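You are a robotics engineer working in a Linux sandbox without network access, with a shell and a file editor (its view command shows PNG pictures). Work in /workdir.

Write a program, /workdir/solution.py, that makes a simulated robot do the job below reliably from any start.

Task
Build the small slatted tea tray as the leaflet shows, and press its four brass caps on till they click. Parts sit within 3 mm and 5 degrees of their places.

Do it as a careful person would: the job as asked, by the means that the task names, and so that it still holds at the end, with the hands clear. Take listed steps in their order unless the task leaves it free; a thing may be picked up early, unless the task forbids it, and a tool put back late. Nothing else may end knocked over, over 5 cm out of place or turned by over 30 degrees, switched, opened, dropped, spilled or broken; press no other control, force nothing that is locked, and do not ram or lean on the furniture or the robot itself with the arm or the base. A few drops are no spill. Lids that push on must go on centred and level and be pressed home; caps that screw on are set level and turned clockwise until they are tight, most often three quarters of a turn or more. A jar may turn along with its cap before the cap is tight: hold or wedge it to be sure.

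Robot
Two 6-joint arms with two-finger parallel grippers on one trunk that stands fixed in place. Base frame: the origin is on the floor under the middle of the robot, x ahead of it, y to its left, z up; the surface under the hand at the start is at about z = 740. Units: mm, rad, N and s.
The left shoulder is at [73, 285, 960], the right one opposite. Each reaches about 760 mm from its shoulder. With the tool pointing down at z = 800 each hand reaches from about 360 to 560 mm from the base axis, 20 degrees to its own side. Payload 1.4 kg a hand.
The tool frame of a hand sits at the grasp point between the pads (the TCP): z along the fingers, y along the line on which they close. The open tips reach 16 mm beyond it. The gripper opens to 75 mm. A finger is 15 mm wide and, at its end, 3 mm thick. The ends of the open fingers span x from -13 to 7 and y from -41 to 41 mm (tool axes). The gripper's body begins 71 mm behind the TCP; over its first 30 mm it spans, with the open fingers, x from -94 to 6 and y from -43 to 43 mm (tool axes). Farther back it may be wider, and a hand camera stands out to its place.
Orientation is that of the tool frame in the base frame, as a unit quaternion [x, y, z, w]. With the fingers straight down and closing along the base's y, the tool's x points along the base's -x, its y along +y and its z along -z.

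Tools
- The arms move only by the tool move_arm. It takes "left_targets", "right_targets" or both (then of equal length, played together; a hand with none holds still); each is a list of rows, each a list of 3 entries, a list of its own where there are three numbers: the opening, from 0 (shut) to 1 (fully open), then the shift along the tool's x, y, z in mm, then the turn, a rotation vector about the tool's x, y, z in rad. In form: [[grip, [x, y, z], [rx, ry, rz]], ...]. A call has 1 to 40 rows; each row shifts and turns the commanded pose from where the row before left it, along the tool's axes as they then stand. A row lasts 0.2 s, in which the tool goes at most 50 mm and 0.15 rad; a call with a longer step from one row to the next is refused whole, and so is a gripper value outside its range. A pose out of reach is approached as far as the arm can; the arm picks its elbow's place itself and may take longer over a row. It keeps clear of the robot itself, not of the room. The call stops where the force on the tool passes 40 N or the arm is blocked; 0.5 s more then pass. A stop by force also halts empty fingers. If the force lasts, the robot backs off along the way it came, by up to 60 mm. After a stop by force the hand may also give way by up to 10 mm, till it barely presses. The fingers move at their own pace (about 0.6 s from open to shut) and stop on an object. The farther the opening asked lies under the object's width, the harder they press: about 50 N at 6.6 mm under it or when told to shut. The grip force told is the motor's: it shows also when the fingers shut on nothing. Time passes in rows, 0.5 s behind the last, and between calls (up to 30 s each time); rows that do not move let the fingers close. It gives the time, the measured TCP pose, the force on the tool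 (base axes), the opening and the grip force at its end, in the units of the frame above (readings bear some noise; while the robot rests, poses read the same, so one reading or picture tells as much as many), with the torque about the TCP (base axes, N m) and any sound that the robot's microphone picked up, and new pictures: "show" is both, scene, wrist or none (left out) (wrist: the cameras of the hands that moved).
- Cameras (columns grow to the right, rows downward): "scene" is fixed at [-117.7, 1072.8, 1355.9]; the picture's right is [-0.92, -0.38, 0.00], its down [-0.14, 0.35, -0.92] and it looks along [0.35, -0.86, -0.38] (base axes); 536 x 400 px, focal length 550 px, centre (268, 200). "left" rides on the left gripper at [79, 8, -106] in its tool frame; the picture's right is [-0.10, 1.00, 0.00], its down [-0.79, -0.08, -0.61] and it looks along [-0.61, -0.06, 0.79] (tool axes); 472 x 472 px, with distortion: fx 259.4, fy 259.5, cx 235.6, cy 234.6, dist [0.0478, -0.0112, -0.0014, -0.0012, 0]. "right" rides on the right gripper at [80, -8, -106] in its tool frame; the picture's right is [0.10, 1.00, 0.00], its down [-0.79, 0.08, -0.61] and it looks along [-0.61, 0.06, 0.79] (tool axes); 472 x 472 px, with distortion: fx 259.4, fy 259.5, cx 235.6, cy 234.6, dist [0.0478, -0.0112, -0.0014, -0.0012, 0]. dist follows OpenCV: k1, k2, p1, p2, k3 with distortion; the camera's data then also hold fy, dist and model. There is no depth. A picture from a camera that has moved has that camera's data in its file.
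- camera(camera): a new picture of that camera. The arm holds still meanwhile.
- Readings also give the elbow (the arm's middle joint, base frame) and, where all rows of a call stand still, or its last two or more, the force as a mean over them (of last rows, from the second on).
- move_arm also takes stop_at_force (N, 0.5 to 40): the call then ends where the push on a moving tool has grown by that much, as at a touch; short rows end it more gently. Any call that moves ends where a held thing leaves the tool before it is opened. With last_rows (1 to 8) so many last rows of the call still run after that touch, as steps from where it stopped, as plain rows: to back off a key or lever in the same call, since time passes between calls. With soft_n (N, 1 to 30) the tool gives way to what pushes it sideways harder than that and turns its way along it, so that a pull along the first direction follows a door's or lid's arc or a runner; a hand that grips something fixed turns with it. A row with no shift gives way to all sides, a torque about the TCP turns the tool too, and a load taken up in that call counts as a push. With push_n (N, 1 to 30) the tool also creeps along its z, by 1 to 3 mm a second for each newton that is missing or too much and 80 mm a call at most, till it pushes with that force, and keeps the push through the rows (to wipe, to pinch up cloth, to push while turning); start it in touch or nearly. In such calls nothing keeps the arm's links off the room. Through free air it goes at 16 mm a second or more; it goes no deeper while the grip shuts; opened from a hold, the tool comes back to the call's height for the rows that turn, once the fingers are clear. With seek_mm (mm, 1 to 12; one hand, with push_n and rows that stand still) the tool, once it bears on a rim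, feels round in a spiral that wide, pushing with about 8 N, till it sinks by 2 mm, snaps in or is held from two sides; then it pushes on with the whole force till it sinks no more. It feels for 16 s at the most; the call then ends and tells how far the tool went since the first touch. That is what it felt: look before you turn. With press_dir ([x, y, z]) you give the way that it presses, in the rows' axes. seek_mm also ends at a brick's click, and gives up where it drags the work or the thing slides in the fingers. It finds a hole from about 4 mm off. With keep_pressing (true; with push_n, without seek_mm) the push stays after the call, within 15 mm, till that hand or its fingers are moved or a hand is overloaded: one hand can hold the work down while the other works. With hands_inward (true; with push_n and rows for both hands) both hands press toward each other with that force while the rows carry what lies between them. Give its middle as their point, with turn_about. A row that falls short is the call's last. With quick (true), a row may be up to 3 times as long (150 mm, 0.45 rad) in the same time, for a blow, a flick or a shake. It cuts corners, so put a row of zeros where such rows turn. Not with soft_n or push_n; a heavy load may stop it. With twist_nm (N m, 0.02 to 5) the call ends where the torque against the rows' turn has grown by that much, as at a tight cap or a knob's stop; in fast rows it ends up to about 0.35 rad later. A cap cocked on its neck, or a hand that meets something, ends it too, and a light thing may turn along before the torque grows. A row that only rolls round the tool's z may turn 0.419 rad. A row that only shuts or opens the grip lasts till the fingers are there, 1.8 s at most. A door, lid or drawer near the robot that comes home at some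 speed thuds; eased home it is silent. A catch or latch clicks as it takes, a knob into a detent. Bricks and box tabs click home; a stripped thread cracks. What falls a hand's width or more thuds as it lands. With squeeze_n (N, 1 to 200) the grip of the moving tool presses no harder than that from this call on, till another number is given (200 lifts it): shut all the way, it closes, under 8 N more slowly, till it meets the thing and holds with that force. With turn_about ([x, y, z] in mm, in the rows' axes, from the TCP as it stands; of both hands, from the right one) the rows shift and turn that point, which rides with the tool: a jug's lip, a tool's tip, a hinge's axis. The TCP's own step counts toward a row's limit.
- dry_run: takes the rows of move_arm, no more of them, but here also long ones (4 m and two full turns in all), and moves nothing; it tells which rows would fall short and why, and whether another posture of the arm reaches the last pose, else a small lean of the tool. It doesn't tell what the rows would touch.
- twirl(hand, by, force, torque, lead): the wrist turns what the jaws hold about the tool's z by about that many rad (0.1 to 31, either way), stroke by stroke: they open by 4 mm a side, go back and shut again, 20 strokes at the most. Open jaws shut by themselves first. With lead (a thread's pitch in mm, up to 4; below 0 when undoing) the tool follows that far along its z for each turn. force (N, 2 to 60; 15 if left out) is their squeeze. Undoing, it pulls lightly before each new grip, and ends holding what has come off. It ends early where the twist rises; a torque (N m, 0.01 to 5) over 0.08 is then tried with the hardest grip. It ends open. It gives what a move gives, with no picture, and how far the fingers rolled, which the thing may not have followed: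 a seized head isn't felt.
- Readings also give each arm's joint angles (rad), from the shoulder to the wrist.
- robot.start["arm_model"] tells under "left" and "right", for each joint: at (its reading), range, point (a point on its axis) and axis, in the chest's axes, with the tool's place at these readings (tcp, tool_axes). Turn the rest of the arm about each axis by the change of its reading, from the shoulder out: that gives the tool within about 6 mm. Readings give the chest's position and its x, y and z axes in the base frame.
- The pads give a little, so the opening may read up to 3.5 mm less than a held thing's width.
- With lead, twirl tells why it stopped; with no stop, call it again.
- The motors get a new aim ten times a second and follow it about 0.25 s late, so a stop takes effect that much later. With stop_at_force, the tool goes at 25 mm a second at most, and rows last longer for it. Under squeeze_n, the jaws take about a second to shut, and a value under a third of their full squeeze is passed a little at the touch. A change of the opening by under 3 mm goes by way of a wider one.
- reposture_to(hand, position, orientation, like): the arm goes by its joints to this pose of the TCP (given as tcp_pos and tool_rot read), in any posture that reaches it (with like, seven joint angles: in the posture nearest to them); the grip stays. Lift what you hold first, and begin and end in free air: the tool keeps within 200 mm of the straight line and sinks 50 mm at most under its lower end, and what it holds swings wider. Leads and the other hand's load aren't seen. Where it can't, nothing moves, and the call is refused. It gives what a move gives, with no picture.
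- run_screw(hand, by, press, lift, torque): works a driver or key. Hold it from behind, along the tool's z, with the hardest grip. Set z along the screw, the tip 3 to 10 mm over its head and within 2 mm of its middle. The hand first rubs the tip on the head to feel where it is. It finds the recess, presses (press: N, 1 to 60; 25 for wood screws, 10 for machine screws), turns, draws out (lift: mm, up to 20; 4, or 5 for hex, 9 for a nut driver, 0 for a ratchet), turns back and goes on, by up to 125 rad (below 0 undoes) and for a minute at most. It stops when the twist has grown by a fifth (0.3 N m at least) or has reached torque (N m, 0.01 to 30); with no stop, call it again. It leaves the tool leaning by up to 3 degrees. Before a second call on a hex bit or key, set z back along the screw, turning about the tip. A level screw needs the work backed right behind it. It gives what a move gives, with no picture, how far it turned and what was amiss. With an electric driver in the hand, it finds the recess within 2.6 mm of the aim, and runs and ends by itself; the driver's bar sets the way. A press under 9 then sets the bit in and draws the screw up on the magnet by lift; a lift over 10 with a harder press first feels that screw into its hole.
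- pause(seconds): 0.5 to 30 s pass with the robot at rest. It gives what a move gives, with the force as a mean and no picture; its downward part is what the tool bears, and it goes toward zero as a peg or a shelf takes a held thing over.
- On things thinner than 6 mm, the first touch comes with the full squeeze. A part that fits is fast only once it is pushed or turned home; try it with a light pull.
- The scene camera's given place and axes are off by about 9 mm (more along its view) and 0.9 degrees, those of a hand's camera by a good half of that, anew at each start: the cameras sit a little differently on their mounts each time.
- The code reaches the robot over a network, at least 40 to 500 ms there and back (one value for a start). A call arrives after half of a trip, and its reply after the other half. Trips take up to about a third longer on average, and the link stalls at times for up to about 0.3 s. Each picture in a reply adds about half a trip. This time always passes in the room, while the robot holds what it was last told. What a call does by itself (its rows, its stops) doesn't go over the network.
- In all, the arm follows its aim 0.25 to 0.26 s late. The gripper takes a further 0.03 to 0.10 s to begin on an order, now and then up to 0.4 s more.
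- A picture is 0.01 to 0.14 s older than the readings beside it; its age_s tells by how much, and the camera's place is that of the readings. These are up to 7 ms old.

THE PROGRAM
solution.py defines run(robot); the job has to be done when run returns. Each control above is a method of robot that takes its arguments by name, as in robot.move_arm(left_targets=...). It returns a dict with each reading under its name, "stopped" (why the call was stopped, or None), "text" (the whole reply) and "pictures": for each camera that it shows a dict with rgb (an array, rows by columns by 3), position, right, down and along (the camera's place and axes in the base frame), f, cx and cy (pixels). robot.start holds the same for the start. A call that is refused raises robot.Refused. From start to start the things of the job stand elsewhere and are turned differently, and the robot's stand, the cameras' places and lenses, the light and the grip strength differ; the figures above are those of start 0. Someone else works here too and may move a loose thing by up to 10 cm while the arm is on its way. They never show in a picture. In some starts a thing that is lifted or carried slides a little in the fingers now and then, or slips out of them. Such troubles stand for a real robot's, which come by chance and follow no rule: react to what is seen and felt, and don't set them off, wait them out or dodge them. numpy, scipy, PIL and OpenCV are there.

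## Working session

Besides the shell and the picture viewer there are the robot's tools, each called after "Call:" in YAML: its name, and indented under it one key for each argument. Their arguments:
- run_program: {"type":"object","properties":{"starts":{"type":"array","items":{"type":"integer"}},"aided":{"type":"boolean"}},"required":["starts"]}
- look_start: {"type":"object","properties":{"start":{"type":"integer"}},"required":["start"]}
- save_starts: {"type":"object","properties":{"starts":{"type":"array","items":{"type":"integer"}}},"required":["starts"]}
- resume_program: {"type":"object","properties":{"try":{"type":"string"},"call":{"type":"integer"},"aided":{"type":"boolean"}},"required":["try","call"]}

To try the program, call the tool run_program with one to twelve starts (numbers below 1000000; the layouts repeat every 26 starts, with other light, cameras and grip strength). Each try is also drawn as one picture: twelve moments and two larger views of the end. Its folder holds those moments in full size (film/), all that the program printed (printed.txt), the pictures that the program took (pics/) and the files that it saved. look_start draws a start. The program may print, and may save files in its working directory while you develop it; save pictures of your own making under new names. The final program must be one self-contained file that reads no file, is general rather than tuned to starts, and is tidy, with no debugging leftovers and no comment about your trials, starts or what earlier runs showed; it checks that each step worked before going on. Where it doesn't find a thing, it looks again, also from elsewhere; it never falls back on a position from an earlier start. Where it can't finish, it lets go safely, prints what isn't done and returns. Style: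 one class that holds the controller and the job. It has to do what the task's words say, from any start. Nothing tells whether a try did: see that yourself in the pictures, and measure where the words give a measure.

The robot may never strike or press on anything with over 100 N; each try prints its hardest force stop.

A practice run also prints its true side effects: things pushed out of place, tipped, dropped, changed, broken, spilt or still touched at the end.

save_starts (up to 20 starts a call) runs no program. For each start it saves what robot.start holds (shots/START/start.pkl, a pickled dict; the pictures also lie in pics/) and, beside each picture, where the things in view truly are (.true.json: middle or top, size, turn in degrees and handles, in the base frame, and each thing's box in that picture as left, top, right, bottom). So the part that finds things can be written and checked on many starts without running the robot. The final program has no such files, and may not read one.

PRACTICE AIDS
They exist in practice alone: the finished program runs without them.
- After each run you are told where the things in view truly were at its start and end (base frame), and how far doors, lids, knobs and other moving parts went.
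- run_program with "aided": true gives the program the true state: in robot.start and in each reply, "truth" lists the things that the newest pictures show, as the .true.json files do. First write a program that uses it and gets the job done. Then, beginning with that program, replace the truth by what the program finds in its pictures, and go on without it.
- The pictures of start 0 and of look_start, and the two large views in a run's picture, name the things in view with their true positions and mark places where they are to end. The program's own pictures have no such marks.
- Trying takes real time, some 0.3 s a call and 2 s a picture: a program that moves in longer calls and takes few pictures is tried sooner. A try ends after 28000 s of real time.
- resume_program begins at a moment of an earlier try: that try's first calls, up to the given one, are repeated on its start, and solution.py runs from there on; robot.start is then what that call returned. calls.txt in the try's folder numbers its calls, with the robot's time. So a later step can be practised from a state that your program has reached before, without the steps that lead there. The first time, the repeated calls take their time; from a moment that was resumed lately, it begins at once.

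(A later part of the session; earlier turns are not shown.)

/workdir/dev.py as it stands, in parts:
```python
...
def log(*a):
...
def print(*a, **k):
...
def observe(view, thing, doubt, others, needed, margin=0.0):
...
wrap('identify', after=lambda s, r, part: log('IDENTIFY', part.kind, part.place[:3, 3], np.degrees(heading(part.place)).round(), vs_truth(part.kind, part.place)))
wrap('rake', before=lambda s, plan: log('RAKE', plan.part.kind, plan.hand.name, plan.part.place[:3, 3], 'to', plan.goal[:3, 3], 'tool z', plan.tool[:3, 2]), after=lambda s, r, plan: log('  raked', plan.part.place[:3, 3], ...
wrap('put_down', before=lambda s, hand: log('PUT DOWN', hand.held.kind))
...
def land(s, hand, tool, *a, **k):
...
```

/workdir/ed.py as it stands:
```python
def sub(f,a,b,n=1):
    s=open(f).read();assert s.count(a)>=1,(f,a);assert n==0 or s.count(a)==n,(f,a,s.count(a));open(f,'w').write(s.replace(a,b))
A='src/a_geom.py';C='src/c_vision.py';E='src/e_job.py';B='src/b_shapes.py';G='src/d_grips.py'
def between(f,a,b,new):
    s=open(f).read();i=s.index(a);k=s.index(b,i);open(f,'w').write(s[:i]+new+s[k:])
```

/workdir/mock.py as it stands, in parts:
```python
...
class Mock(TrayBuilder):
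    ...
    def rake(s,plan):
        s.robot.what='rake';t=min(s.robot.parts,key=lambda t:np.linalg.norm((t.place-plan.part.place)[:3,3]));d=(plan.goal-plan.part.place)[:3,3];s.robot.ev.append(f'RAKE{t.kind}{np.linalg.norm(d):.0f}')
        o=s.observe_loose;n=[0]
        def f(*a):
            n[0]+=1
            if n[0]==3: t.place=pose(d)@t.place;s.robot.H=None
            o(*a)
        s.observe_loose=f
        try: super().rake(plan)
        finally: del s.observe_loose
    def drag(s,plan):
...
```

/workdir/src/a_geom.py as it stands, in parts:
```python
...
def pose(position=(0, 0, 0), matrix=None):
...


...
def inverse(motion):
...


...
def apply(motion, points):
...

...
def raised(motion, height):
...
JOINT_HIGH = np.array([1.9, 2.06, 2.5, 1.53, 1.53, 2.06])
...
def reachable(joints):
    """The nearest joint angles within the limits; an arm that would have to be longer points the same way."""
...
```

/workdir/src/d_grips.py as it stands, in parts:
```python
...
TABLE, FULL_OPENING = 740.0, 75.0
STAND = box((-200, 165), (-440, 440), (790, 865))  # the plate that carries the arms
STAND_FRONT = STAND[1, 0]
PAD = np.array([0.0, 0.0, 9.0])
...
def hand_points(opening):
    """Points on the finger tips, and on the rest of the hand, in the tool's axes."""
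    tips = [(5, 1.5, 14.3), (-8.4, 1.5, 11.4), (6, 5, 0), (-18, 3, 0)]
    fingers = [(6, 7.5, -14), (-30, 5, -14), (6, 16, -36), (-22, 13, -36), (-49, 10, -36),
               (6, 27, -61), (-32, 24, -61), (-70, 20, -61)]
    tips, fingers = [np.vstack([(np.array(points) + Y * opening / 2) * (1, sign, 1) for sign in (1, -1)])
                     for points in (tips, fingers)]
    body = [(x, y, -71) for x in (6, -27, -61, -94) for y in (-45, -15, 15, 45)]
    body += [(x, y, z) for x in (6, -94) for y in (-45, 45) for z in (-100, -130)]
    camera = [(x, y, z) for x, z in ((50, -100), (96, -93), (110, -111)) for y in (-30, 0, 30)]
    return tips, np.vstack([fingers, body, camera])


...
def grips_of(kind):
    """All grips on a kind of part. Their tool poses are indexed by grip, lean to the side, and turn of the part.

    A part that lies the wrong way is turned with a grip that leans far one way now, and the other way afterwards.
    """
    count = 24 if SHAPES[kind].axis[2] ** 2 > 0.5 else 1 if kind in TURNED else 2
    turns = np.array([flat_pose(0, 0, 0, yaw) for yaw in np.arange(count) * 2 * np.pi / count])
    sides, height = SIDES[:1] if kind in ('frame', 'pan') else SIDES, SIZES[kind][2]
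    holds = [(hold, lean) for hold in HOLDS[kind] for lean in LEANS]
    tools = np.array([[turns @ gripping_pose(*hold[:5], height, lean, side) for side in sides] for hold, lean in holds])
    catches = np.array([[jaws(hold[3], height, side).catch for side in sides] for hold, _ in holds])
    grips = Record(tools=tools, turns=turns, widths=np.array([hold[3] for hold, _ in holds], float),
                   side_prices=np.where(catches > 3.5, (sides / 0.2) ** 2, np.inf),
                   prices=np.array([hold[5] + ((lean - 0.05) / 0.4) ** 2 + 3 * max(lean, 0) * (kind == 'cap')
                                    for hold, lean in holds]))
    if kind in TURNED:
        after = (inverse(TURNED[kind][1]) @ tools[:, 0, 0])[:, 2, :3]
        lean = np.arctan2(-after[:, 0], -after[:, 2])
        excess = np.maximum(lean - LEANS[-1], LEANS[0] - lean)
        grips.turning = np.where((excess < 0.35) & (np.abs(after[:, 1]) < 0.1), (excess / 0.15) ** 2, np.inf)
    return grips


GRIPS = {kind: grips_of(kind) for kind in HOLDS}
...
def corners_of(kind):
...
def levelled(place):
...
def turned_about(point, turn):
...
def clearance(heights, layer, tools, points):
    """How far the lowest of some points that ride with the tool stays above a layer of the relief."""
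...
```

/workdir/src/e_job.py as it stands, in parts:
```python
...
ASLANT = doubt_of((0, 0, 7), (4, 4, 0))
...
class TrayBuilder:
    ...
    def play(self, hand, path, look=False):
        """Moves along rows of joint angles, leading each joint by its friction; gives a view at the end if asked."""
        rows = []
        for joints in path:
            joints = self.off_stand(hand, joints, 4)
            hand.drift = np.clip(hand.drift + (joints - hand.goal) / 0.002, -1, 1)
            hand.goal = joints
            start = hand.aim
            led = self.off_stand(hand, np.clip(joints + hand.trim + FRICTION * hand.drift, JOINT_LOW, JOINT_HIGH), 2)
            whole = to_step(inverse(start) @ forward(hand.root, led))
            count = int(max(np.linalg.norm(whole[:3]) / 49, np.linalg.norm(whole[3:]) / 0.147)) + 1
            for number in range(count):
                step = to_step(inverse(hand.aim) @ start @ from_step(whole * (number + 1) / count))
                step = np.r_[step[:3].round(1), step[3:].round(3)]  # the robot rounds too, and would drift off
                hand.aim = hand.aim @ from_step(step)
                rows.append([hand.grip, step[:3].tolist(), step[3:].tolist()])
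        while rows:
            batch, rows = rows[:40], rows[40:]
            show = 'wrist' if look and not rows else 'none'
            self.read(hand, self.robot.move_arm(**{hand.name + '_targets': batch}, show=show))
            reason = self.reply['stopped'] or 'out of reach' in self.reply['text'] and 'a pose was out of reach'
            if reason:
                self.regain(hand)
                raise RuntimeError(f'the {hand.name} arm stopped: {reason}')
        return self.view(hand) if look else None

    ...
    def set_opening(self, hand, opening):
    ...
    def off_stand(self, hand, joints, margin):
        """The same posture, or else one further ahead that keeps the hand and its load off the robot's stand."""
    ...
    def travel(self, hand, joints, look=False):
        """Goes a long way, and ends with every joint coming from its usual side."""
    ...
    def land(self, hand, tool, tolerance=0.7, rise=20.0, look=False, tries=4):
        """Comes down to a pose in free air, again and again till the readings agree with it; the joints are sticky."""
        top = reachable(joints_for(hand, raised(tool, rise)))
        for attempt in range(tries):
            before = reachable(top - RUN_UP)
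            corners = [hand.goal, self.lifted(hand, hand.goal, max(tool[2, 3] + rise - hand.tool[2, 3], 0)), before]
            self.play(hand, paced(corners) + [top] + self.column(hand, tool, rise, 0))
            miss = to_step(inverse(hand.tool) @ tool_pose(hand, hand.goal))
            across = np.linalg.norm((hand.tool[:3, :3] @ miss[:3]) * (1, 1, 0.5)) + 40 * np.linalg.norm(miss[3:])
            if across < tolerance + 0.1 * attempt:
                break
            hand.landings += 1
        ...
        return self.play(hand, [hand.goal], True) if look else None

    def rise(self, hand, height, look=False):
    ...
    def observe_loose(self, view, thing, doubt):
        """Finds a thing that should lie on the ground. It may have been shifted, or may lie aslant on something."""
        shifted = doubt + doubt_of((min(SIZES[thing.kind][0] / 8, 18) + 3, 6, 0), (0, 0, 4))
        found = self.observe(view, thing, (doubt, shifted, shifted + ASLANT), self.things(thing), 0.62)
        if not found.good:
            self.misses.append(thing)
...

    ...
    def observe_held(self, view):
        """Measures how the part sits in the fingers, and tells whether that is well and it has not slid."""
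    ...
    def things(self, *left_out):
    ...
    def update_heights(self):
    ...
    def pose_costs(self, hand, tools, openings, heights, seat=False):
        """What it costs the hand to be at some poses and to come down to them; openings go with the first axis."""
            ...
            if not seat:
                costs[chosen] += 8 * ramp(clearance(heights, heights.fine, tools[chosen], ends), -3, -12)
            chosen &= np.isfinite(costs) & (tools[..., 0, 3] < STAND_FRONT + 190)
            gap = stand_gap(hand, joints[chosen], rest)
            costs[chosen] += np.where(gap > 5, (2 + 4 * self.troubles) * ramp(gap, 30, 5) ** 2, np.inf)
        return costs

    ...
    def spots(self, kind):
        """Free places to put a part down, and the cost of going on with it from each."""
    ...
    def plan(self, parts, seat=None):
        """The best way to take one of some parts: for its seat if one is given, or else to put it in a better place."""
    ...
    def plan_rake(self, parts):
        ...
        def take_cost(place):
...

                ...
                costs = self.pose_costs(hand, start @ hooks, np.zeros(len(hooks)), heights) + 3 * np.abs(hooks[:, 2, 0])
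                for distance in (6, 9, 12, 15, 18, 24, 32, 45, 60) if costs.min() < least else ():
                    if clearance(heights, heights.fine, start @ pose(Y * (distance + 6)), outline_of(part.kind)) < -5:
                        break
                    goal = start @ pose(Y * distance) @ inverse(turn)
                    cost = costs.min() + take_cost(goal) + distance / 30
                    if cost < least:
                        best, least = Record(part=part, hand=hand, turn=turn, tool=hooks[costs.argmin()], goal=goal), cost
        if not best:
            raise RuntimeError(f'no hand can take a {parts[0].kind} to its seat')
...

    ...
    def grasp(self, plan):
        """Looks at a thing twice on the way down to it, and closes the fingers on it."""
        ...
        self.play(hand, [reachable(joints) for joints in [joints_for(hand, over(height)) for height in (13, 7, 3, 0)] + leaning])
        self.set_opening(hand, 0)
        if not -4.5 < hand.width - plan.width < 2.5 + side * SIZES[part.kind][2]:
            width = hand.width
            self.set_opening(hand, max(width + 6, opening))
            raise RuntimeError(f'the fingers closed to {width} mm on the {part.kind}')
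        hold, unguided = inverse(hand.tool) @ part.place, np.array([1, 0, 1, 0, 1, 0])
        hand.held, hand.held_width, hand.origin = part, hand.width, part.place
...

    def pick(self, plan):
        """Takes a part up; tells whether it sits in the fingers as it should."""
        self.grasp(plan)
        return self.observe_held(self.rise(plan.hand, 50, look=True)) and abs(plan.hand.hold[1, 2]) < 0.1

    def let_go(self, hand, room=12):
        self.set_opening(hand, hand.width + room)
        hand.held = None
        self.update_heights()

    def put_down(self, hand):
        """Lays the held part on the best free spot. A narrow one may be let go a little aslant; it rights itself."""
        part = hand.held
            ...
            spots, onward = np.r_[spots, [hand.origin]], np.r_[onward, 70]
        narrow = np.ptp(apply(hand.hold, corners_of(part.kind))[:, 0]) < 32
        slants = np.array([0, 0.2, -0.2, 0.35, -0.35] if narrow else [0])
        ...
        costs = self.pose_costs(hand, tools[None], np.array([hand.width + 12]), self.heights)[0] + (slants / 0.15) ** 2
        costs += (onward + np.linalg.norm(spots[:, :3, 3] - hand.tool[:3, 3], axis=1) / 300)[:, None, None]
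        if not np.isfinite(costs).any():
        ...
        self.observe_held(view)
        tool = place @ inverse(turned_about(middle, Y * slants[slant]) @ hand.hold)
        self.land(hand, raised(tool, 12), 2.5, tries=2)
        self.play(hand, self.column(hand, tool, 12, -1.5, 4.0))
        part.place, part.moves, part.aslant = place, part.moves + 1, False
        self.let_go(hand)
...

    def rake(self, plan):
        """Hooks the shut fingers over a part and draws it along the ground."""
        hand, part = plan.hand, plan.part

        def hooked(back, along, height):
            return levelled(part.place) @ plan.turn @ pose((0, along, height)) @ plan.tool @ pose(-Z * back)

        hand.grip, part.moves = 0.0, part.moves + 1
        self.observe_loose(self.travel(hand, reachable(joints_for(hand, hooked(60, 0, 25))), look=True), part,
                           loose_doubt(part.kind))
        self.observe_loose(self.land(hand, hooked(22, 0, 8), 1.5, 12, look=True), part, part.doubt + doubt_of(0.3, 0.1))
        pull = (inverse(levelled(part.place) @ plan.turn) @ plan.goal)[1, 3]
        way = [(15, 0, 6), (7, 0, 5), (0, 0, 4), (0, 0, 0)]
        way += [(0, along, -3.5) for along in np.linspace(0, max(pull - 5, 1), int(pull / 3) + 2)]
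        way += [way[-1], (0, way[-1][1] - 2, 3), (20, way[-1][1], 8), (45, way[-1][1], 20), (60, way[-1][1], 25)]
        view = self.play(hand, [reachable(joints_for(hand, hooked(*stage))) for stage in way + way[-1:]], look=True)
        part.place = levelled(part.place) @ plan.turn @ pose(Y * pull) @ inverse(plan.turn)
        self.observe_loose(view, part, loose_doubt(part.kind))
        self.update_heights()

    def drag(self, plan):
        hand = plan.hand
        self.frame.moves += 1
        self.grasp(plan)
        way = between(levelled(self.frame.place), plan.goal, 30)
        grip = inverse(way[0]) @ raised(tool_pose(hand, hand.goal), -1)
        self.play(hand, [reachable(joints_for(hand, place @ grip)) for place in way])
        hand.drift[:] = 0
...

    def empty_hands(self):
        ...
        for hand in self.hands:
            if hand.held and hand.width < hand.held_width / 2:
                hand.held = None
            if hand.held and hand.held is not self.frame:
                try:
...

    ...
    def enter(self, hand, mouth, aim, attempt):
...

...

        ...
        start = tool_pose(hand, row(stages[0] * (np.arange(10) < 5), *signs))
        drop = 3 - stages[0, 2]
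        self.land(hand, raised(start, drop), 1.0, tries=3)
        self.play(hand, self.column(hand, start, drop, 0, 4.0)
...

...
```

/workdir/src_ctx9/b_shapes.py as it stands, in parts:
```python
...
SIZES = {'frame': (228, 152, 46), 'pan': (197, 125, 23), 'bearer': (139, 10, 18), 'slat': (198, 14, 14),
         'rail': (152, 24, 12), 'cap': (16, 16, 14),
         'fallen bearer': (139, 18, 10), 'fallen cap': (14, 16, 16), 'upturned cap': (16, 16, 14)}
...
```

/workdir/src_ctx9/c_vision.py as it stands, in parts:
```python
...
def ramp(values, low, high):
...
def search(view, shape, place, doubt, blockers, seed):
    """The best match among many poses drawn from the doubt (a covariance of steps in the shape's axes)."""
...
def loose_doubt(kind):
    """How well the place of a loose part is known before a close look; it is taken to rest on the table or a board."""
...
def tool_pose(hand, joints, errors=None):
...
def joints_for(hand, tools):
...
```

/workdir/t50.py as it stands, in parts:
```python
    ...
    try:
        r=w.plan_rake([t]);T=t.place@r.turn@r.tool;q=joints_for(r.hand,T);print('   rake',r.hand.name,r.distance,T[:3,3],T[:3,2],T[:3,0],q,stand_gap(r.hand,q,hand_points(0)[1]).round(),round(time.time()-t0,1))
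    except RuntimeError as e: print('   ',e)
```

```bash
cd /workdir && python3 - <<'EOF'
import glob,re,collections
W=collections.defaultdict(list)
for f in sorted(glob.glob('runs/02[4-9]_*/log.txt')+glob.glob('runs/032_*/log.txt')):
    k=None
    for l in open(f):
        m=re.search(r'GRASP (.*?) (left|right)',l)
        if m:k=m[1]
        m=re.search(r'closed ([\d.]+) hold',l)
        if m:W[k].append(float(m[1]))
for k,v in W.items(): print(k,len(v),sorted(v)[:3],sorted(v)[len(v)//2],sorted(v)[-6:])
EOF
sed -n '/^def fit(/,/^def silhouette/p;/^def loose_doubt/,/^def carry/p' src/c_vision.py; grep -h "picked.*tips" runs/032_*/log.txt | awk '{print $4,$6}' | sort -k2 -n | tr '\n' ' '
```

```text
pan 23 [10.9, 11.1, 11.1] 11.3 [11.5, 11.5, 11.5, 49.2, 49.3, 49.3]
cap 65 [14.3, 14.3, 14.4] 14.7 [14.9, 14.9, 15.0, 15.0, 15.1, 16.7]
frame 8 [11.4, 11.6, 11.8] 11.9 [11.8, 11.9, 11.9, 11.9, 12.0, 13.9]
bearer 47 [8.5, 8.7, 8.8] 9.0 [9.2, 9.3, 9.3, 9.4, 9.4, 14.0]
slat 123 [12.4, 12.5, 12.6] 12.9 [13.3, 13.3, 13.3, 13.3, 13.4, 14.1]
rail 34 [22.7, 22.7, 22.8] 23.0 [23.1, 23.1, 23.2, 23.2, 23.4, 23.5]
fallen cap 6 [14.6, 14.7, 14.8] 14.8 [14.6, 14.7, 14.8, 14.8, 15.0, 15.0]
upturned cap 2 [14.5, 14.7] 14.7 [14.5, 14.7]
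def fit(view, shape, guess, doubts, blockers=()):
    """Finds a shape near a guess, both in the camera's axes.

    A poor match is searched for again under the next doubt. What that finds must be better, and not the same edges.
    """
    telling = np.r_[1, 1, 1, 1 - np.abs(shape.axis)]
    best = None
    for number, doubt in enumerate(doubts):
        doubt, found = doubt * np.outer(telling, telling) + 1e-9 * np.eye(6), Record(place=guess)
        for seed, share in enumerate((1, 0.2)):
            place = search(view, shape, found.place, doubt * share, blockers, 2 * number + seed)
            found = refine(view, shape, place, guess, doubt, blockers)
            found.surprise, best = number, best or found
            apart = np.abs(best.across @ to_step(inverse(best.place) @ found.place)).max()
            if found.merit - 0.06 * (number - best.surprise) > best.merit and (number == best.surprise or apart > 2.5):
                best = found
            if best.merit > 0.9:
                return best
    return best


def tempered(found, guess):
    """A part's place and the doubt left. Its edges err together, so a fit counts for less, most so as to range and tilt."""
    ray = np.r_[unit(inverse(found.place)[:3, 3]), 0, 0, 0]
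    share = np.linalg.inv(3 * np.eye(6) + found.knowledge @ (doubt_of(0.1, (0.7, 0.7, 0.15)) + 2 * np.outer(ray, ray)))
    doubt = np.linalg.inv(found.prior + share @ found.knowledge)
    back = doubt @ (np.eye(6) - share) @ found.prior @ to_step(inverse(found.place) @ guess)
    return found.place @ from_step(back), doubt


def silhouette(view, thing):
def loose_doubt(kind):
    """How well the place of a loose part is known before a close look; it is taken to rest on the table or a board."""
    return doubt_of((5, 4, 2.5), (1, 0.25, min(520 / SIZES[kind][0], 12)))


def make_thing(kind, place):
    return Record(kind=kind, place=place, shape=SHAPES[kind], doubt=loose_doubt(kind), score=0.0, moves=0,
                  sure=False, aslant=False)


def carry(motion):
True 0.4 False 0.8 True 1.0 True 1.5 True 1.6 False 1.9 True 2.2 True 2.3 False 2.4 True 2.5 True 2.6 True 2.9 True 3.1 True 3.2 True 3.3 True 3.3 True 3.3 True 3.4 True 3.4 True 3.4 True 3.5 True 3.5 False 3.6 True 3.6 True 3.7 True 3.7 True 3.8 True 3.8 True 4.0 True 4.0 True 4.0 True 4.1 True 4.1 True 4.2 True 4.2 True 4.3 True 4.3 True 4.3 True 4.4 True 4.5 True 4.5 True 4.7 True 4.8 True 4.8 True 4.8 True 4.9 True 5.0 True 5.1 True 5.1 True 5.2 True 5.3 True 5.4 True 5.4 True 5.5 True 5.6 True 5.7 True 5.8 True 5.9 True 5.9 True 6.2 True 6.2 True 6.2 True 6.3 True 6.4 True 6.5 True 6.6 True 6.8 True 6.8 True 6.9 True 7.1 True 7.2 True 7.2 True 7.5 True 9.4 False 16.0 False 17.6 
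```

```bash
cd /workdir && cat > e5.py <<'EOF'
from ed import *
# stand and side grips
sub(G,"(790, 865))","(793, 861))")
sub(G,"tips = [(5, 1.5, 14.3), (-8.4, 1.5, 11.4), (6, 5, 0), (-18, 3, 0)]","tips = [(5, 1.5, 14.3), (-8.4, 1.5, 11.4), (5, 4, 7), (-13, 3, 6), (6, 5, 0), (-18, 3, 0)]")
sub(G,"np.where(catches > 3.5, (sides","np.where(catches > (8 if 'cap' in kind else 3.5), (sides")
sub(E,"self.off_stand(hand, joints, 4)","self.off_stand(hand, joints, 0)")
sub(E,"JOINT_LOW, JOINT_HIGH), 2)","JOINT_LOW, JOINT_HIGH), 0)")
sub(E,"np.where(gap > 5, (2 + 4 * self.troubles) * ramp(gap, 30, 5) ** 2, np.inf)","np.where(gap > 4, (2 + 4 * self.troubles) * ramp(gap, 30, 4) ** 2, np.inf)")
sub(E,"""                costs[chosen] += 8 * ramp(clearance(heights, heights.fine, tools[chosen], ends), -3, -12)
""","""                gap = clearance(heights, heights.fine, tools[chosen], ends)
                costs[chosen] += 8 * ramp(gap, -3, -12) + 25 * np.abs(tools[chosen][:, 2, 1]) * ramp(gap, -2, -6)
""")
sub(E,"pose(Y * (distance + 6))","pose(Y * (distance + 11))")
sub(E,"""                    goal = start @ pose(Y * distance) @ inverse(turn)
                    cost = costs.min() + take_cost(goal) + distance / 30
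                    if cost < least:
                        best, least = Record(part=part, hand=hand, turn=turn, tool=hooks[costs.argmin()], goal=goal), cost
""","""                    cost = costs.min() + take_cost(start @ pose(Y * distance) @ inverse(turn)) + distance / 30
                    if cost < least:
                        best, least = Record(part=part, hand=hand, turn=turn, tool=hooks[costs.argmin()], pull=distance), cost
""")
sub(E,"(6, 9, 12, 15, 18, 24, 32, 45, 60)","(4, 6, 8, 10, 12, 15, 20, 30, 45, 60)")
between(E,"    def rake(self, plan):","    def drag(self",'''    def rake(self, plan):
        """Hooks the shut fingers over a part and draws it along the ground, in strokes till it is far enough."""
        hand, part = plan.hand, plan.part

        def hooked(back, along, height):
            tool = levelled(start) @ plan.turn @ pose((0, along, height)) @ plan.tool @ pose(-Z * back)
            return reachable(joints_for(hand, tool))

        hand.grip, part.moves, mapped, start = 0.0, part.moves + 1, part.place, part.place
        self.observe_loose(self.travel(hand, hooked(60, 0, 25), look=True), part, loose_doubt(part.kind))
        start, end = part.place, plan.pull - 3
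        for _ in range(4):
            self.land(hand, tool_pose(hand, hooked(22, 0, 8)), 1.5, 12)
            way = [(15, 0, 6), (7, 0, 5), (0, 0, 4), (0, 0, 0)]
            way += [(0, along, -4.5) for along in np.linspace(0, end, int(end / 3) + 2)]
            way += [(0, end, -4.5), (0, end - 2, 3), (20, end, 8), (45, end, 20), (60, end, 25), (60, end, 25)]
            view = self.play(hand, [hooked(*stage) for stage in way], look=True)
            part.place = start @ plan.turn @ pose(Y * plan.pull) @ inverse(plan.turn)
            self.observe_loose(view, part, loose_doubt(part.kind))
            short = plan.pull - (inverse(start @ plan.turn) @ part.place)[1, 3]
            if short < 1.5 + plan.pull / 10:
                break
            end += min(short, 7)
        part.place = pose((mapped - start)[:3, 3]) @ part.place
        self.update_heights()

''')
sub('dev.py',"'to', plan.goal[:3, 3],","'pull', plan.pull,")
sub('mock.py',"d=(plan.goal-plan.part.place)[:3,3]","d=(plan.part.place@plan.turn)[:3,1]*plan.pull")
sub('mock.py',"n[0]==3","n[0]==2")
# closing
sub(E,"""        self.set_opening(hand, 0)
        if not -4.5 < hand.width - plan.width < 2.5 + side * SIZES[part.kind][2]:
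            width = hand.width
            self.set_opening(hand, max(width + 6, opening))
            raise RuntimeError(f'the fingers closed to {width} mm on the {part.kind}')
""","""        for asked in (plan.width - 4.5, 0) if side > 0.2 else (0,):  # a slanting pad that misses sweeps the part along
            self.set_opening(hand, asked)
            if not -3.7 < hand.width - plan.width < 2.5 + side * SIZES[part.kind][2]:
                width = hand.width
                self.set_opening(hand, max(width + 6, opening))
                raise RuntimeError(f'the fingers closed to {width} mm on the {part.kind}')
""")
sub(E,"""        self.grasp(plan)
        return self.observe_held(self.rise(plan.hand, 50, look=True)) and abs(plan.hand.hold[1, 2]) < 0.1
""","""        hand = plan.hand
        self.grasp(plan)
        return self.observe_held(self.rise(hand, 50, look=True)) and abs(hand.hold[1, 2]) < 0.1 and hand.width < plan.width + 0.3
""")
# caps never lie aslant
sub(E,"""        found = self.observe(view, thing, (doubt, shifted, shifted + ASLANT), self.things(thing), 0.62)
""","""        doubts = (doubt, shifted) if 'cap' in thing.kind else (doubt, shifted, shifted + ASLANT)
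        found = self.observe(view, thing, doubts, self.things(thing), 0.62)
""")
# putting down
between(E,"        narrow = np.ptp(","        costs += (onward",'''        slants, turns = np.array([0, 0.1, -0.1, 0.2, -0.2, 0.35, -0.35]), GRIPS[part.kind].turns
        length = max(np.ptp(apply(hand.hold, corners_of(part.kind))[:, 0]), 20)
        tools = spots[:, None, None] @ turns[:, None] @ [inverse(turned_about(PAD, Y * slant) @ hand.hold) for slant in slants]
        costs = self.pose_costs(hand, tools[None], np.array([hand.width + 12]), self.heights)[0] + (slants * length / 3) ** 2
''')
sub(E,"turned_about(middle, Y * slants[slant])","turned_about(PAD, Y * slants[slant])")
sub(E,"part.place, part.moves, part.aslant = place, part.moves + 1, False","part.place, part.moves, part.aslant, part.sure = place, part.moves + 1, False, False")
sub(E,'A narrow one may be let go a little aslant; it rights itself.','If need be it is let go a little aslant; it rights itself.')
sub(E,"""            if hand.held and hand.width < hand.held_width / 2:
                hand.held = None
""","""            if hand.held and hand.width < hand.held_width / 2:
                self.let_go(hand)
""")
sub(E,"""        self.set_opening(hand, hand.width + room)
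        hand.held = None
""","""        hand.held = None
        self.set_opening(hand, hand.width + room)
""")
# landing
sub(E,"drop = 3 - stages[0, 2]","drop = 7 - stages[0, 2]")
sub(E,"self.land(hand, raised(start, drop), 1.0, tries=3)","self.land(hand, raised(start, drop), 1.0, tries=6)")
sub(E,"if across < tolerance + 0.1 * attempt:","if across < tolerance + 0.2 * attempt:")
EOF
python3 e5.py; python3 t50.py 2>&1 | sed 's/r.distance/r.pull/' | tail -3; sed -i 's/r.distance/r.pull/' t50.py; python3 t50.py
```

```text
    r=w.plan_rake([t]);T=t.place@r.turn@r.tool;q=joints_for(r.hand,T);print('   rake',r.hand.name,r.pull,T[:3,3],T[:3,2],T[:3,0],q,stand_gap(r.hand,q,hand_points(0)[1]).round(),round(time.time()-t0,1))
                                                                                                  ^^^^^^^^^^
AttributeError: 'types.SimpleNamespace' object has no attribute 'distance'
    no hand can take a slat to its seat
   rake left 10 [161.97 303.   759.7 ] [-0.78 -0.   -0.62] [-0.  1.  0.] [-0.17  0.79  2.25  1.   -0.14 -1.46] 15.0 0.0
7 slat (178, 300, 740, -90) left 9.4 [77.78  4.35 20.53] lean 18.0 side 28.0 [-0.41  0.47  2.41  0.83  0.11  1.93] gap 6.0
7 slat (178, 300, 740, -90) right 8.0 [78.66  4.32 20.48] lean 24.0 side 28.0 [1.18 1.25 0.81 0.82 0.58 0.2 ] gap 5.0
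    no hand can take a slat to its seat
7 slat (182, 300, 740, -90) left 12.2 [-77.78   4.35  20.53] lean 18.0 side -28.0 [ 0.4   0.48  2.4   0.84 -0.11 -1.92] gap 10.0
7 slat (182, 300, 740, -90) right 8.2 [78.66  3.49 20.28] lean 24.0 side 24.0 [1.2  1.21 0.87 0.78 0.52 0.21] gap 5.0
    no hand can take a slat to its seat
7 slat (186, 300, 740, -90) left 22.3 [44.5   3.41 20.09] lean 30.0 side 24.0 [-0.43  0.47  2.43  0.84  0.31  1.98] gap 7.0
7 slat (186, 300, 740, -90) right 20.3 [78.66  3.49 20.28] lean 24.0 side 24.0 [1.19 1.22 0.85 0.8  0.52 0.22] gap 9.0
    no hand can take a slat to its seat
   rake left 45 [738.88 386.81 759.7 ] [ 0.72  0.31 -0.62] [ 0.39 -0.92  0.  ] [ 0.14  1.27  1.07 -0.08  0.2   1.74] 418.0 0.1
    no hand can take a cap to its seat
17 bearer (786, 277, 744, -31) left 6.4 [-66.02  -0.99  17.98] lean 42.0 side 16.0 [ 0.02  1.4   0.57  0.41 -0.19 -0.6 ] gap 415.0
    no hand can take a bearer to its seat
1 bearer (796, 323, 740, -37) left 6.5 [-66.02  -2.52  19.1 ] lean 42.0 side 28.0 [ 0.09  1.38  0.69  0.23 -0.19 -0.84] gap 436.0
    no hand can take a bearer to its seat
```

```bash
cd /workdir && cat mk.sh opts.py && wc -l src/* && cat src/a_geom.py src/b_shapes.py
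```

```text
#!/bin/bash
# mk.sh [opts.py] : dev build ; mk.sh final : final build
cd /workdir
if [ "$1" = final ]; then cat src/[a-e]_*.py > solution.py; else cat src/[a-e]_*.py dev.py ${1:-opts.py} > solution.py; fi
python3 -c "import ast;ast.parse(open('solution.py').read())" && wc -l solution.py
OPTS=dict(setbacks=5)
   164 src/a_geom.py
   178 src/b_shapes.py
   529 src/c_vision.py
   270 src/d_grips.py
   929 src/e_job.py
  2070 total
"""Builds the slatted tea tray: pan, bearers, slats, end rails and caps go into or onto the frame."""
from itertools import chain, product
from types import SimpleNamespace as Record

import cv2
import numpy as np

# ---------------------------------------------------------------- rigid motions (mm, rad)

X, Y, Z = np.eye(3)
DOWN = np.diag([-1.0, 1.0, -1.0])


def rotation(vector):
    return cv2.Rodrigues(np.asarray(vector, float))[0]


def skew(vector):
    x, y, z = vector
    return np.array([[0, -z, y], [z, 0, -x], [-y, x, 0]])


def spin(axis, angles):
    """The rotation about an axis by an angle, or by each of a stack of them."""
    cross, angles = skew(axis), np.asarray(angles)[..., None, None]
    return np.eye(3) + np.sin(angles) * cross + (1 - np.cos(angles)) * (cross @ cross)


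def quaternion_matrix(quaternion):
    *axis, w = unit(np.asarray(quaternion, float))
    return np.eye(3) + 2 * w * skew(axis) + 2 * skew(axis) @ skew(axis)


def rotation_vector(matrix):
    sine = np.array([matrix[2, 1] - matrix[1, 2], matrix[0, 2] - matrix[2, 0], matrix[1, 0] - matrix[0, 1]]) / 2
    size, cosine = np.linalg.norm(sine), (np.trace(matrix) - 1) / 2
    if size < 1e-4:
        return sine if cosine > 0 else cv2.Rodrigues(np.ascontiguousarray(matrix))[0].ravel()
    return sine * np.arctan2(size, cosine) / size


def pose(position=(0, 0, 0), matrix=None):
    result = np.eye(4)
    result[:3, 3] = position
    if matrix is not None:
        result[:3, :3] = matrix
    return result


def flat_pose(x, y, z, yaw=0.0):
    return pose((x, y, z), rotation(Z * yaw))


def inverse(motion):
    return pose(-motion[:3, :3].T @ motion[:3, 3], motion[:3, :3].T)


def from_step(step):
    return pose(step[:3], rotation(step[3:]))


def to_step(motion):
    return np.r_[motion[:3, 3], rotation_vector(motion[:3, :3])]


def apply(motion, points):
    return np.asarray(points) @ motion[:3, :3].T + motion[:3, 3]


def riding(motions, points):
    """Where some points are under each of a stack of motions."""
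    return np.swapaxes(motions[..., :3, :3] @ points.T + motions[..., :3, 3:], -1, -2)


def raised(motion, height):
    return motion + np.multiply.outer(height, pose(Z) - pose())


def heading(motion):
    return np.arctan2(motion[1, 0], motion[0, 0])


def between(start, end, count):
    """Evenly spaced poses from one level pose to another."""
    turn = heading(inverse(start) @ end)
    return np.array([flat_pose(*(start[:3, 3] + share * (end[:3, 3] - start[:3, 3])), heading(start) + share * turn)
                     for share in np.linspace(0, 1, count)])


def unit(vectors):
    return vectors / np.maximum(np.linalg.norm(vectors, axis=-1, keepdims=True), 1e-9)


def tool_attitude(yaw, lean=0.0, side=0.0):
    """Fingers down with the camera behind them as seen along yaw; then leant forward and sideways."""
    return rotation(Z * yaw) @ DOWN @ rotation(X * side) @ rotation(-Y * lean)


# ---------------------------------------------------------------- the arm

# Joints, counted alike on both arms: turret, shoulder, elbow, pitch, swing, roll.
SHOULDER_OUT, UPPER_ARM, WRIST_LINK = 20.0, 264.0, 73.9
FOREARM, FOREARM_BEND = np.hypot(245.0, 60.0), np.arctan2(245.0, 60.0) - np.pi / 2
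WRIST_TO_TCP = np.array([44.0, 0.0, 166.3])
JOINT_LOW = np.array([-1.9, -1.5, 0.45, -1.53, -1.53, -2.06])
JOINT_HIGH = np.array([1.9, 2.06, 2.5, 1.53, 1.53, 2.06])


def forward(root, joints):
    """The tool's pose for one set of joint angles or a stack of them."""
    turret, shoulder, elbow, pitch, swing, roll = np.moveaxis(joints, -1, 0)
    links = np.array([shoulder, shoulder + elbow + FOREARM_BEND, shoulder + elbow + pitch])
    out, up = [np.tensordot((UPPER_ARM, FOREARM, WRIST_LINK), wave(links), 1) for wave in (np.sin, np.cos)]
    wrist = np.stack([(SHOULDER_OUT + out) * np.cos(turret), (SHOULDER_OUT + out) * np.sin(turret), up], -1)
    tools = np.zeros(np.shape(turret) + (4, 4))
    tools[..., :3, :3] = spin(Z, turret) @ spin(Y, links[2] - np.pi) @ spin(X, swing) @ spin(Z, roll) @ DOWN
    tools[..., :3, 3], tools[..., 3, 3] = root + wrist + tools[..., :3, :3] @ WRIST_TO_TCP, 1
    return tools


def solve(root, tools):
    """Joint angles for one tool pose or a stack of them; an elbow under 0.24 marks a pose out of reach."""
    attitude = tools[..., :3, :3]
    wrist = tools[..., :3, 3] - attitude @ WRIST_TO_TCP - root
    turret = np.arctan2(wrist[..., 1], wrist[..., 0])
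    c, s = np.cos(turret)[..., None], np.sin(turret)[..., None]
    turned = attitude @ DOWN
    first, third = c * turned[..., 0, :] + s * turned[..., 1, :], turned[..., 2, :]
    second = c * turned[..., 1, :] - s * turned[..., 0, :]
    hand = np.arctan2(first[..., 2], third[..., 2]) + np.pi
    swing = -np.arcsin(np.clip(second[..., 2], -1, 1))
    roll = np.arctan2(second[..., 0], second[..., 1])
    out = np.hypot(wrist[..., 0], wrist[..., 1]) - SHOULDER_OUT - WRIST_LINK * np.sin(hand)
    up = wrist[..., 2] - WRIST_LINK * np.cos(hand)
    cosine = (out ** 2 + up ** 2 - UPPER_ARM ** 2 - FOREARM ** 2) / (2 * UPPER_ARM * FOREARM)
    bend = np.arccos(np.clip(cosine, -1, 1)) - np.maximum(cosine - 1, 0)
    shoulder = np.arctan2(out, up) - np.arctan2(FOREARM * np.sin(bend), UPPER_ARM + FOREARM * np.cos(bend))
    elbow = bend - FOREARM_BEND
    return np.stack([turret, shoulder, elbow, hand - shoulder - elbow, swing, roll], -1)


def joint_room(joints):
    """How far the joint nearest to a limit still is from it."""
    return np.minimum(joints - JOINT_LOW, JOINT_HIGH - joints).min(-1)


def reachable(joints):
    """The nearest joint angles within the limits; an arm that would have to be longer points the same way."""
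    short = max(JOINT_LOW[2] + 0.04 - joints[2], 0)
    return np.clip(joints + short * np.array([0, -0.49, 1, -0.51, 0, 0]), JOINT_LOW + 0.04, JOINT_HIGH - 0.04)


def paced(corners, stride=40.0):
    """Rows of joint angles along a path through corners: eased in and out, no faster than the arm follows calmly."""
    corners = np.array(corners)
    tools = [forward(np.zeros(3), joints) for joints in corners]
    steps = np.array([to_step(inverse(a) @ b) for a, b in zip(tools, tools[1:])])
    effort = np.max([np.abs(np.diff(corners, axis=0))[:, :4].max(1) / 0.1, np.linalg.norm(steps[:, :3], axis=1) / stride,
                     np.linalg.norm(steps[:, 3:], axis=1) / 0.125], 0)
    marks = np.r_[0, np.cumsum(effort + 1e-6)]
    count = int(marks[-1] + 2.5)
    speeds = np.minimum(np.minimum(np.arange(count) + 1, count - np.arange(count)) / 2.5, 1)
    reached = np.cumsum(speeds) / speeds.sum() * marks[-1]
    return list(np.stack([np.interp(reached, marks, angles) for angles in corners.T], 1))


# ---------------------------------------------------------------- shapes

# A shape is a table of short pieces of edge and some boxes that hide what lies behind them. A piece holds
# its bevel's axis (0:3), its direction (3:6), its outward direction (6:9), half the angle through which the
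# surface turns there (9), the bevel's radius (10) and its length (11).
ROUND = np.pi / 2


def edge(start, end, outward, spread=np.pi / 4, bevel=0.6, spacing=5.0):
    start, end, outward = np.asarray(start, float), np.asarray(end, float), unit(np.asarray(outward, float))
    length = np.linalg.norm(end - start)
    count = max(1, int(length / spacing))
    points = start + np.outer((np.arange(count) + 0.5) / count, end - start)
    if spread < ROUND:
        points -= outward * bevel / np.cos(spread)
    rest = np.r_[(end - start) / length, outward, spread, bevel, length / count]
    return np.c_[points, np.tile(rest, (count, 1))]


def face(corners, normal, **style):
    """The edges round a flat face; its corners run counter-clockwise about the normal, those of a hole clockwise."""
    corners = np.asarray(corners, float)
    return np.vstack([edge(a, b, normal + unit(np.cross(b - a, normal)), **style)
                      for a, b in zip(corners, np.roll(corners, -1, 0))])


def prism(corners, depth, **style):
    """The edges of the solid that lies behind a face by the vector depth."""
    corners, normal = np.asarray(corners, float), -unit(np.asarray(depth, float))
    pieces = [face(corners, normal, **style), face(corners[::-1] + depth, -normal, **style)]
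    sides = unit(np.cross(np.roll(corners, -1, 0) - corners, normal))
    for corner, before, after in zip(corners, np.roll(sides, 1, 0), sides):
        turn = np.arctan2(np.cross(before, after) @ normal, before @ after)
        if turn > 0.1:
            pieces.append(edge(corner, corner + depth, before + after, turn / 2, **style))
    return np.vstack(pieces)


def rectangle(half_x, half_y, z):
    return np.array([[half_x, half_y, z], [-half_x, half_y, z], [-half_x, -half_y, z], [half_x, -half_y, z]])


def circle(x, y, z, radius, count=12):
    angles = np.arange(count) * 2 * np.pi / count
    return [x, y, z] + radius / np.cos(np.pi / count) * np.c_[np.cos(angles), np.sin(angles), 0 * angles]


def rounded_rectangle(half_x, half_y, z, radius):
    angles = np.linspace(0, np.pi / 2, 4) + np.arange(4)[:, None] * np.pi / 2
    arcs = radius * np.stack([np.cos(angles), np.sin(angles), 0 * angles], -1)
    return (rectangle(half_x - radius, half_y - radius, z)[:, None] + arcs).reshape(-1, 3)


def shank(x, y, low, high, radius):
    return np.vstack([edge((x, y, low), (x, y, high), way, ROUND, radius, 2.5) for way in (X + 0.1 * Y, -X - 0.1 * Y)])


def lathe(profile, count=16):
    """The rings of a solid turned about z; its profile (radius, height) runs counter-clockwise round the material."""
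    profile = np.asarray(profile, float)
    normals = unit(np.diff(profile, axis=0)[:, ::-1] * (1, -1))
    pieces = []
    for (radius, z), before, after in zip(profile[1:], normals, normals[1:]):
        corners, (out, up) = circle(0, 0, z, radius, count), unit(before + after)
        pieces += [edge(a, b, unit((a + b) * (1, 1, 0)) * out + Z * up, np.arccos(before @ after) / 2, 0.1)
                   for a, b in zip(corners, np.roll(corners, -1, 0))]
    return np.vstack(pieces)


def box(x, y, z):
    return np.sort(np.array([x, y, z], float), 1).T


def box_corners(bounds):
    return np.array(np.meshgrid(*bounds.T)).reshape(3, -1).T


def make_shape(colour, pieces, boxes, axis=0 * Z, vivid=0.9, bar=False):
    """A shape may be round about an axis, or a plain bar along x; vivid is how much colour shows along its outline."""
    return Record(colour=colour, pieces=np.vstack(pieces), boxes=np.reshape(boxes, (-1, 2, 3)), axis=axis, vivid=vivid, bar=bar)


def moved(shape, motion):
    """A shape after a motion that turns by right angles only."""
    pieces, matrix = shape.pieces.copy(), motion[:3, :3]
    pieces[:, :9] = np.c_[apply(motion, pieces[:, :3]), pieces[:, 3:6] @ matrix.T, pieces[:, 6:9] @ matrix.T]
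    return make_shape(shape.colour, [pieces], np.sort(apply(motion, shape.boxes), 1), matrix @ shape.axis, shape.vivid)


SIGNS = [(1, 1), (-1, 1), (-1, -1), (1, -1)]
RIM_HEIGHT, PIN_HEIGHT, PIN_X, PIN_Y, POCKET_X, SLAT_PITCH = 46.0, 66.0, 107.0, 52.0, 60.0, 21.0


def frame_shape():
    side = [(100, 64), (65.5, 64), (65.5, 70), (54.5, 70), (54.5, 64), (-54.5, 64), (-54.5, 70), (-65.5, 70),
            (-65.5, 64), (-100, 64)]
    opening = np.c_[np.r_[side, -np.array(side)], np.full(20, RIM_HEIGHT)]
    pieces = [face(outline, normal, bevel=0.35, spacing=7.0) for outline, normal in (
        (rectangle(114, 76, RIM_HEIGHT), Z), (rectangle(114, 76, 24)[::-1], -Z), (rectangle(112, 73.8, 5.5)[::-1], -Z))]
    pieces.append(face(opening[::-1], Z, bevel=0.35))
    boxes = [box((-111.5, 111.5), (-73.5, 73.5), (6.5, 24))]
    for sign in (1, -1):
        boxes += [box((100 * sign, 114 * sign), (-76, 76), (24, RIM_HEIGHT)),
                  box((-114, 114), (70 * sign, 76 * sign), (24, RIM_HEIGHT))]
        boxes += [box(span, (64 * sign, 70 * sign), (24, RIM_HEIGHT)) for span in ((-100, -66), (-54, 54), (66, 100))]
    for a, b in SIGNS:
        pieces += [edge((114 * a, 76 * b, 24), (114 * a, 76 * b, RIM_HEIGHT), (a, b, 0), bevel=2.5, spacing=7.0),
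                   shank(PIN_X * a, PIN_Y * b, RIM_HEIGHT + 2, PIN_HEIGHT - 1.2, 2.9),
                   face(circle(PIN_X * a, PIN_Y * b, PIN_HEIGHT, 2.9, 6), Z, bevel=1.3)]
        boxes.append(box((PIN_X * a - 2.3, PIN_X * a + 2.3), (PIN_Y * b - 2.3, PIN_Y * b + 2.3), (24, PIN_HEIGHT - 1)))
    return make_shape('red', pieces, boxes, vivid=0.75)


def finger_shape(width):
    front = [(5.94, 2.68, 13.57), (6.17, 7.46, -14.1), (6.1, 23.0, -51.4)]
    back = [(5.01, 0.19, 14.3), (-8.42, -0.19, 11.41), (-60.0, 2.65, -47.8)]
    pieces = []
    for sign in (1, -1):
        outer, inner = [(np.array(line) + Y * width / 2) * (1, sign, 1) for line in (front, back)]
        pieces += [edge(a, b, Y * sign, ROUND, 0.0, 3.0) for a, b in zip(outer, outer[1:])]
        pieces.append(edge(inner[0], outer[0], Z + X, ROUND, 0.0, 1.2))
        if width > 30:
            pieces += [edge(a, b, -Y * sign, ROUND, 0.0, 4.0) for a, b in zip(inner, inner[1:])]
    return make_shape('black', pieces, [])


def pan_shape():
    rim = rounded_rectangle(98.5, 62.5, 14.5, 8)
    boxes = [box((-25, 25), (-6, 6), (0, 23)), box((-96, 96), (-60, 60), (0.5, 6))]
    for sign in (1, -1):
        boxes += [box((-93, 93), (59 * sign, 62 * sign), (0.5, 14)), box((95 * sign, 98 * sign), (-57, 57), (0.5, 14))]
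    return make_shape('black', [face(rim, Z, spacing=8.0), face(rim[::-1] - 14.5 * Z, -Z, spacing=8.0),
                                prism(rectangle(24.8, 5.8, 23), -Z * 18, spacing=3.0)], boxes)


def bearer_shape():
    profile, boxes = [(-69.5, 0), (69.5, 0)], [box((-69.5, 69.5), (-5, 5), (0, 9))]
    notches = (2.5 - np.arange(6)) * SLAT_PITCH
    for high, low in zip(np.r_[69.5, notches - 7.5], np.r_[notches + 7.5, -69.5]):
        profile += [(high, 9), (high, 16.5), (high - 1.5, 18), (low + 1.5, 18), (low, 16.5), (low, 9)]
        boxes.append(box((low + 0.3, high - 0.3), (-5, 5), (0, 17.3)))
    corners = np.insert(np.array(profile[:2] + profile[3:-1]), 1, -5, axis=1)
    return make_shape('tan', [prism(corners, Y * 10, bevel=0.2, spacing=2.0)], boxes)


def rail_shape():
    holes = [face(circle(x, 0, 12, 3.45, 10)[::-1], Z, bevel=0.2) for x in (PIN_Y, -PIN_Y)]
    return make_shape('red', [prism(rectangle(76, 12, 12), -Z * 12, bevel=0.75, spacing=4.0)] + holes,
                      [box((-76, 76), (-12, 12), (0, 12))], bar=True)


def slat_shape():
    return make_shape('red', [prism(rectangle(99, 7, 14), -Z * 14, bevel=0.8, spacing=4.0)],
                      [box((-99, 99), (-7, 7), (0, 14))], bar=True)


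def cap_shape():
    profile = [(3.75, 5), (3.75, 0), (6.9, 0), (8, 1.1), (8, 10.2), (6.2, 12.6), (3.5, 13.55), (0, 14)]
    return make_shape('brass', [lathe(profile), shank(0, 0, 1.1, 10.2, 8.0)], [box((-5.5, 5.5), (-5.5, 5.5), (0.5, 12.5))],
                      Z, 0.55)


SHAPES = {'frame': frame_shape(), 'pan': pan_shape(), 'bearer': bearer_shape(), 'slat': slat_shape(),
          'rail': rail_shape(), 'cap': cap_shape()}
SIZES = {'frame': (228, 152, 46), 'pan': (197, 125, 23), 'bearer': (139, 10, 18), 'slat': (198, 14, 14),
         'rail': (152, 24, 12), 'cap': (16, 16, 14),
         'fallen bearer': (139, 18, 10), 'fallen cap': (14, 16, 16), 'upturned cap': (16, 16, 14)}
BOARD = (330, 230, 8)

# A part that lies the wrong way counts as a kind of its own. A quarter turn makes it the next kind, which is given
# here with its pose in the axes of the former.
TURNED = {'fallen bearer': ('bearer', pose((0, -9, 5), rotation(-X * ROUND))),
          'fallen cap': ('cap', pose((-7, 0, 8), rotation(Y * ROUND))),
          'upturned cap': ('fallen cap', pose((-8, 0, 7), rotation(Y * ROUND)))}
for lie, (righted, quarter_turn) in TURNED.items():
    SHAPES[lie] = moved(SHAPES[righted], quarter_turn)
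```

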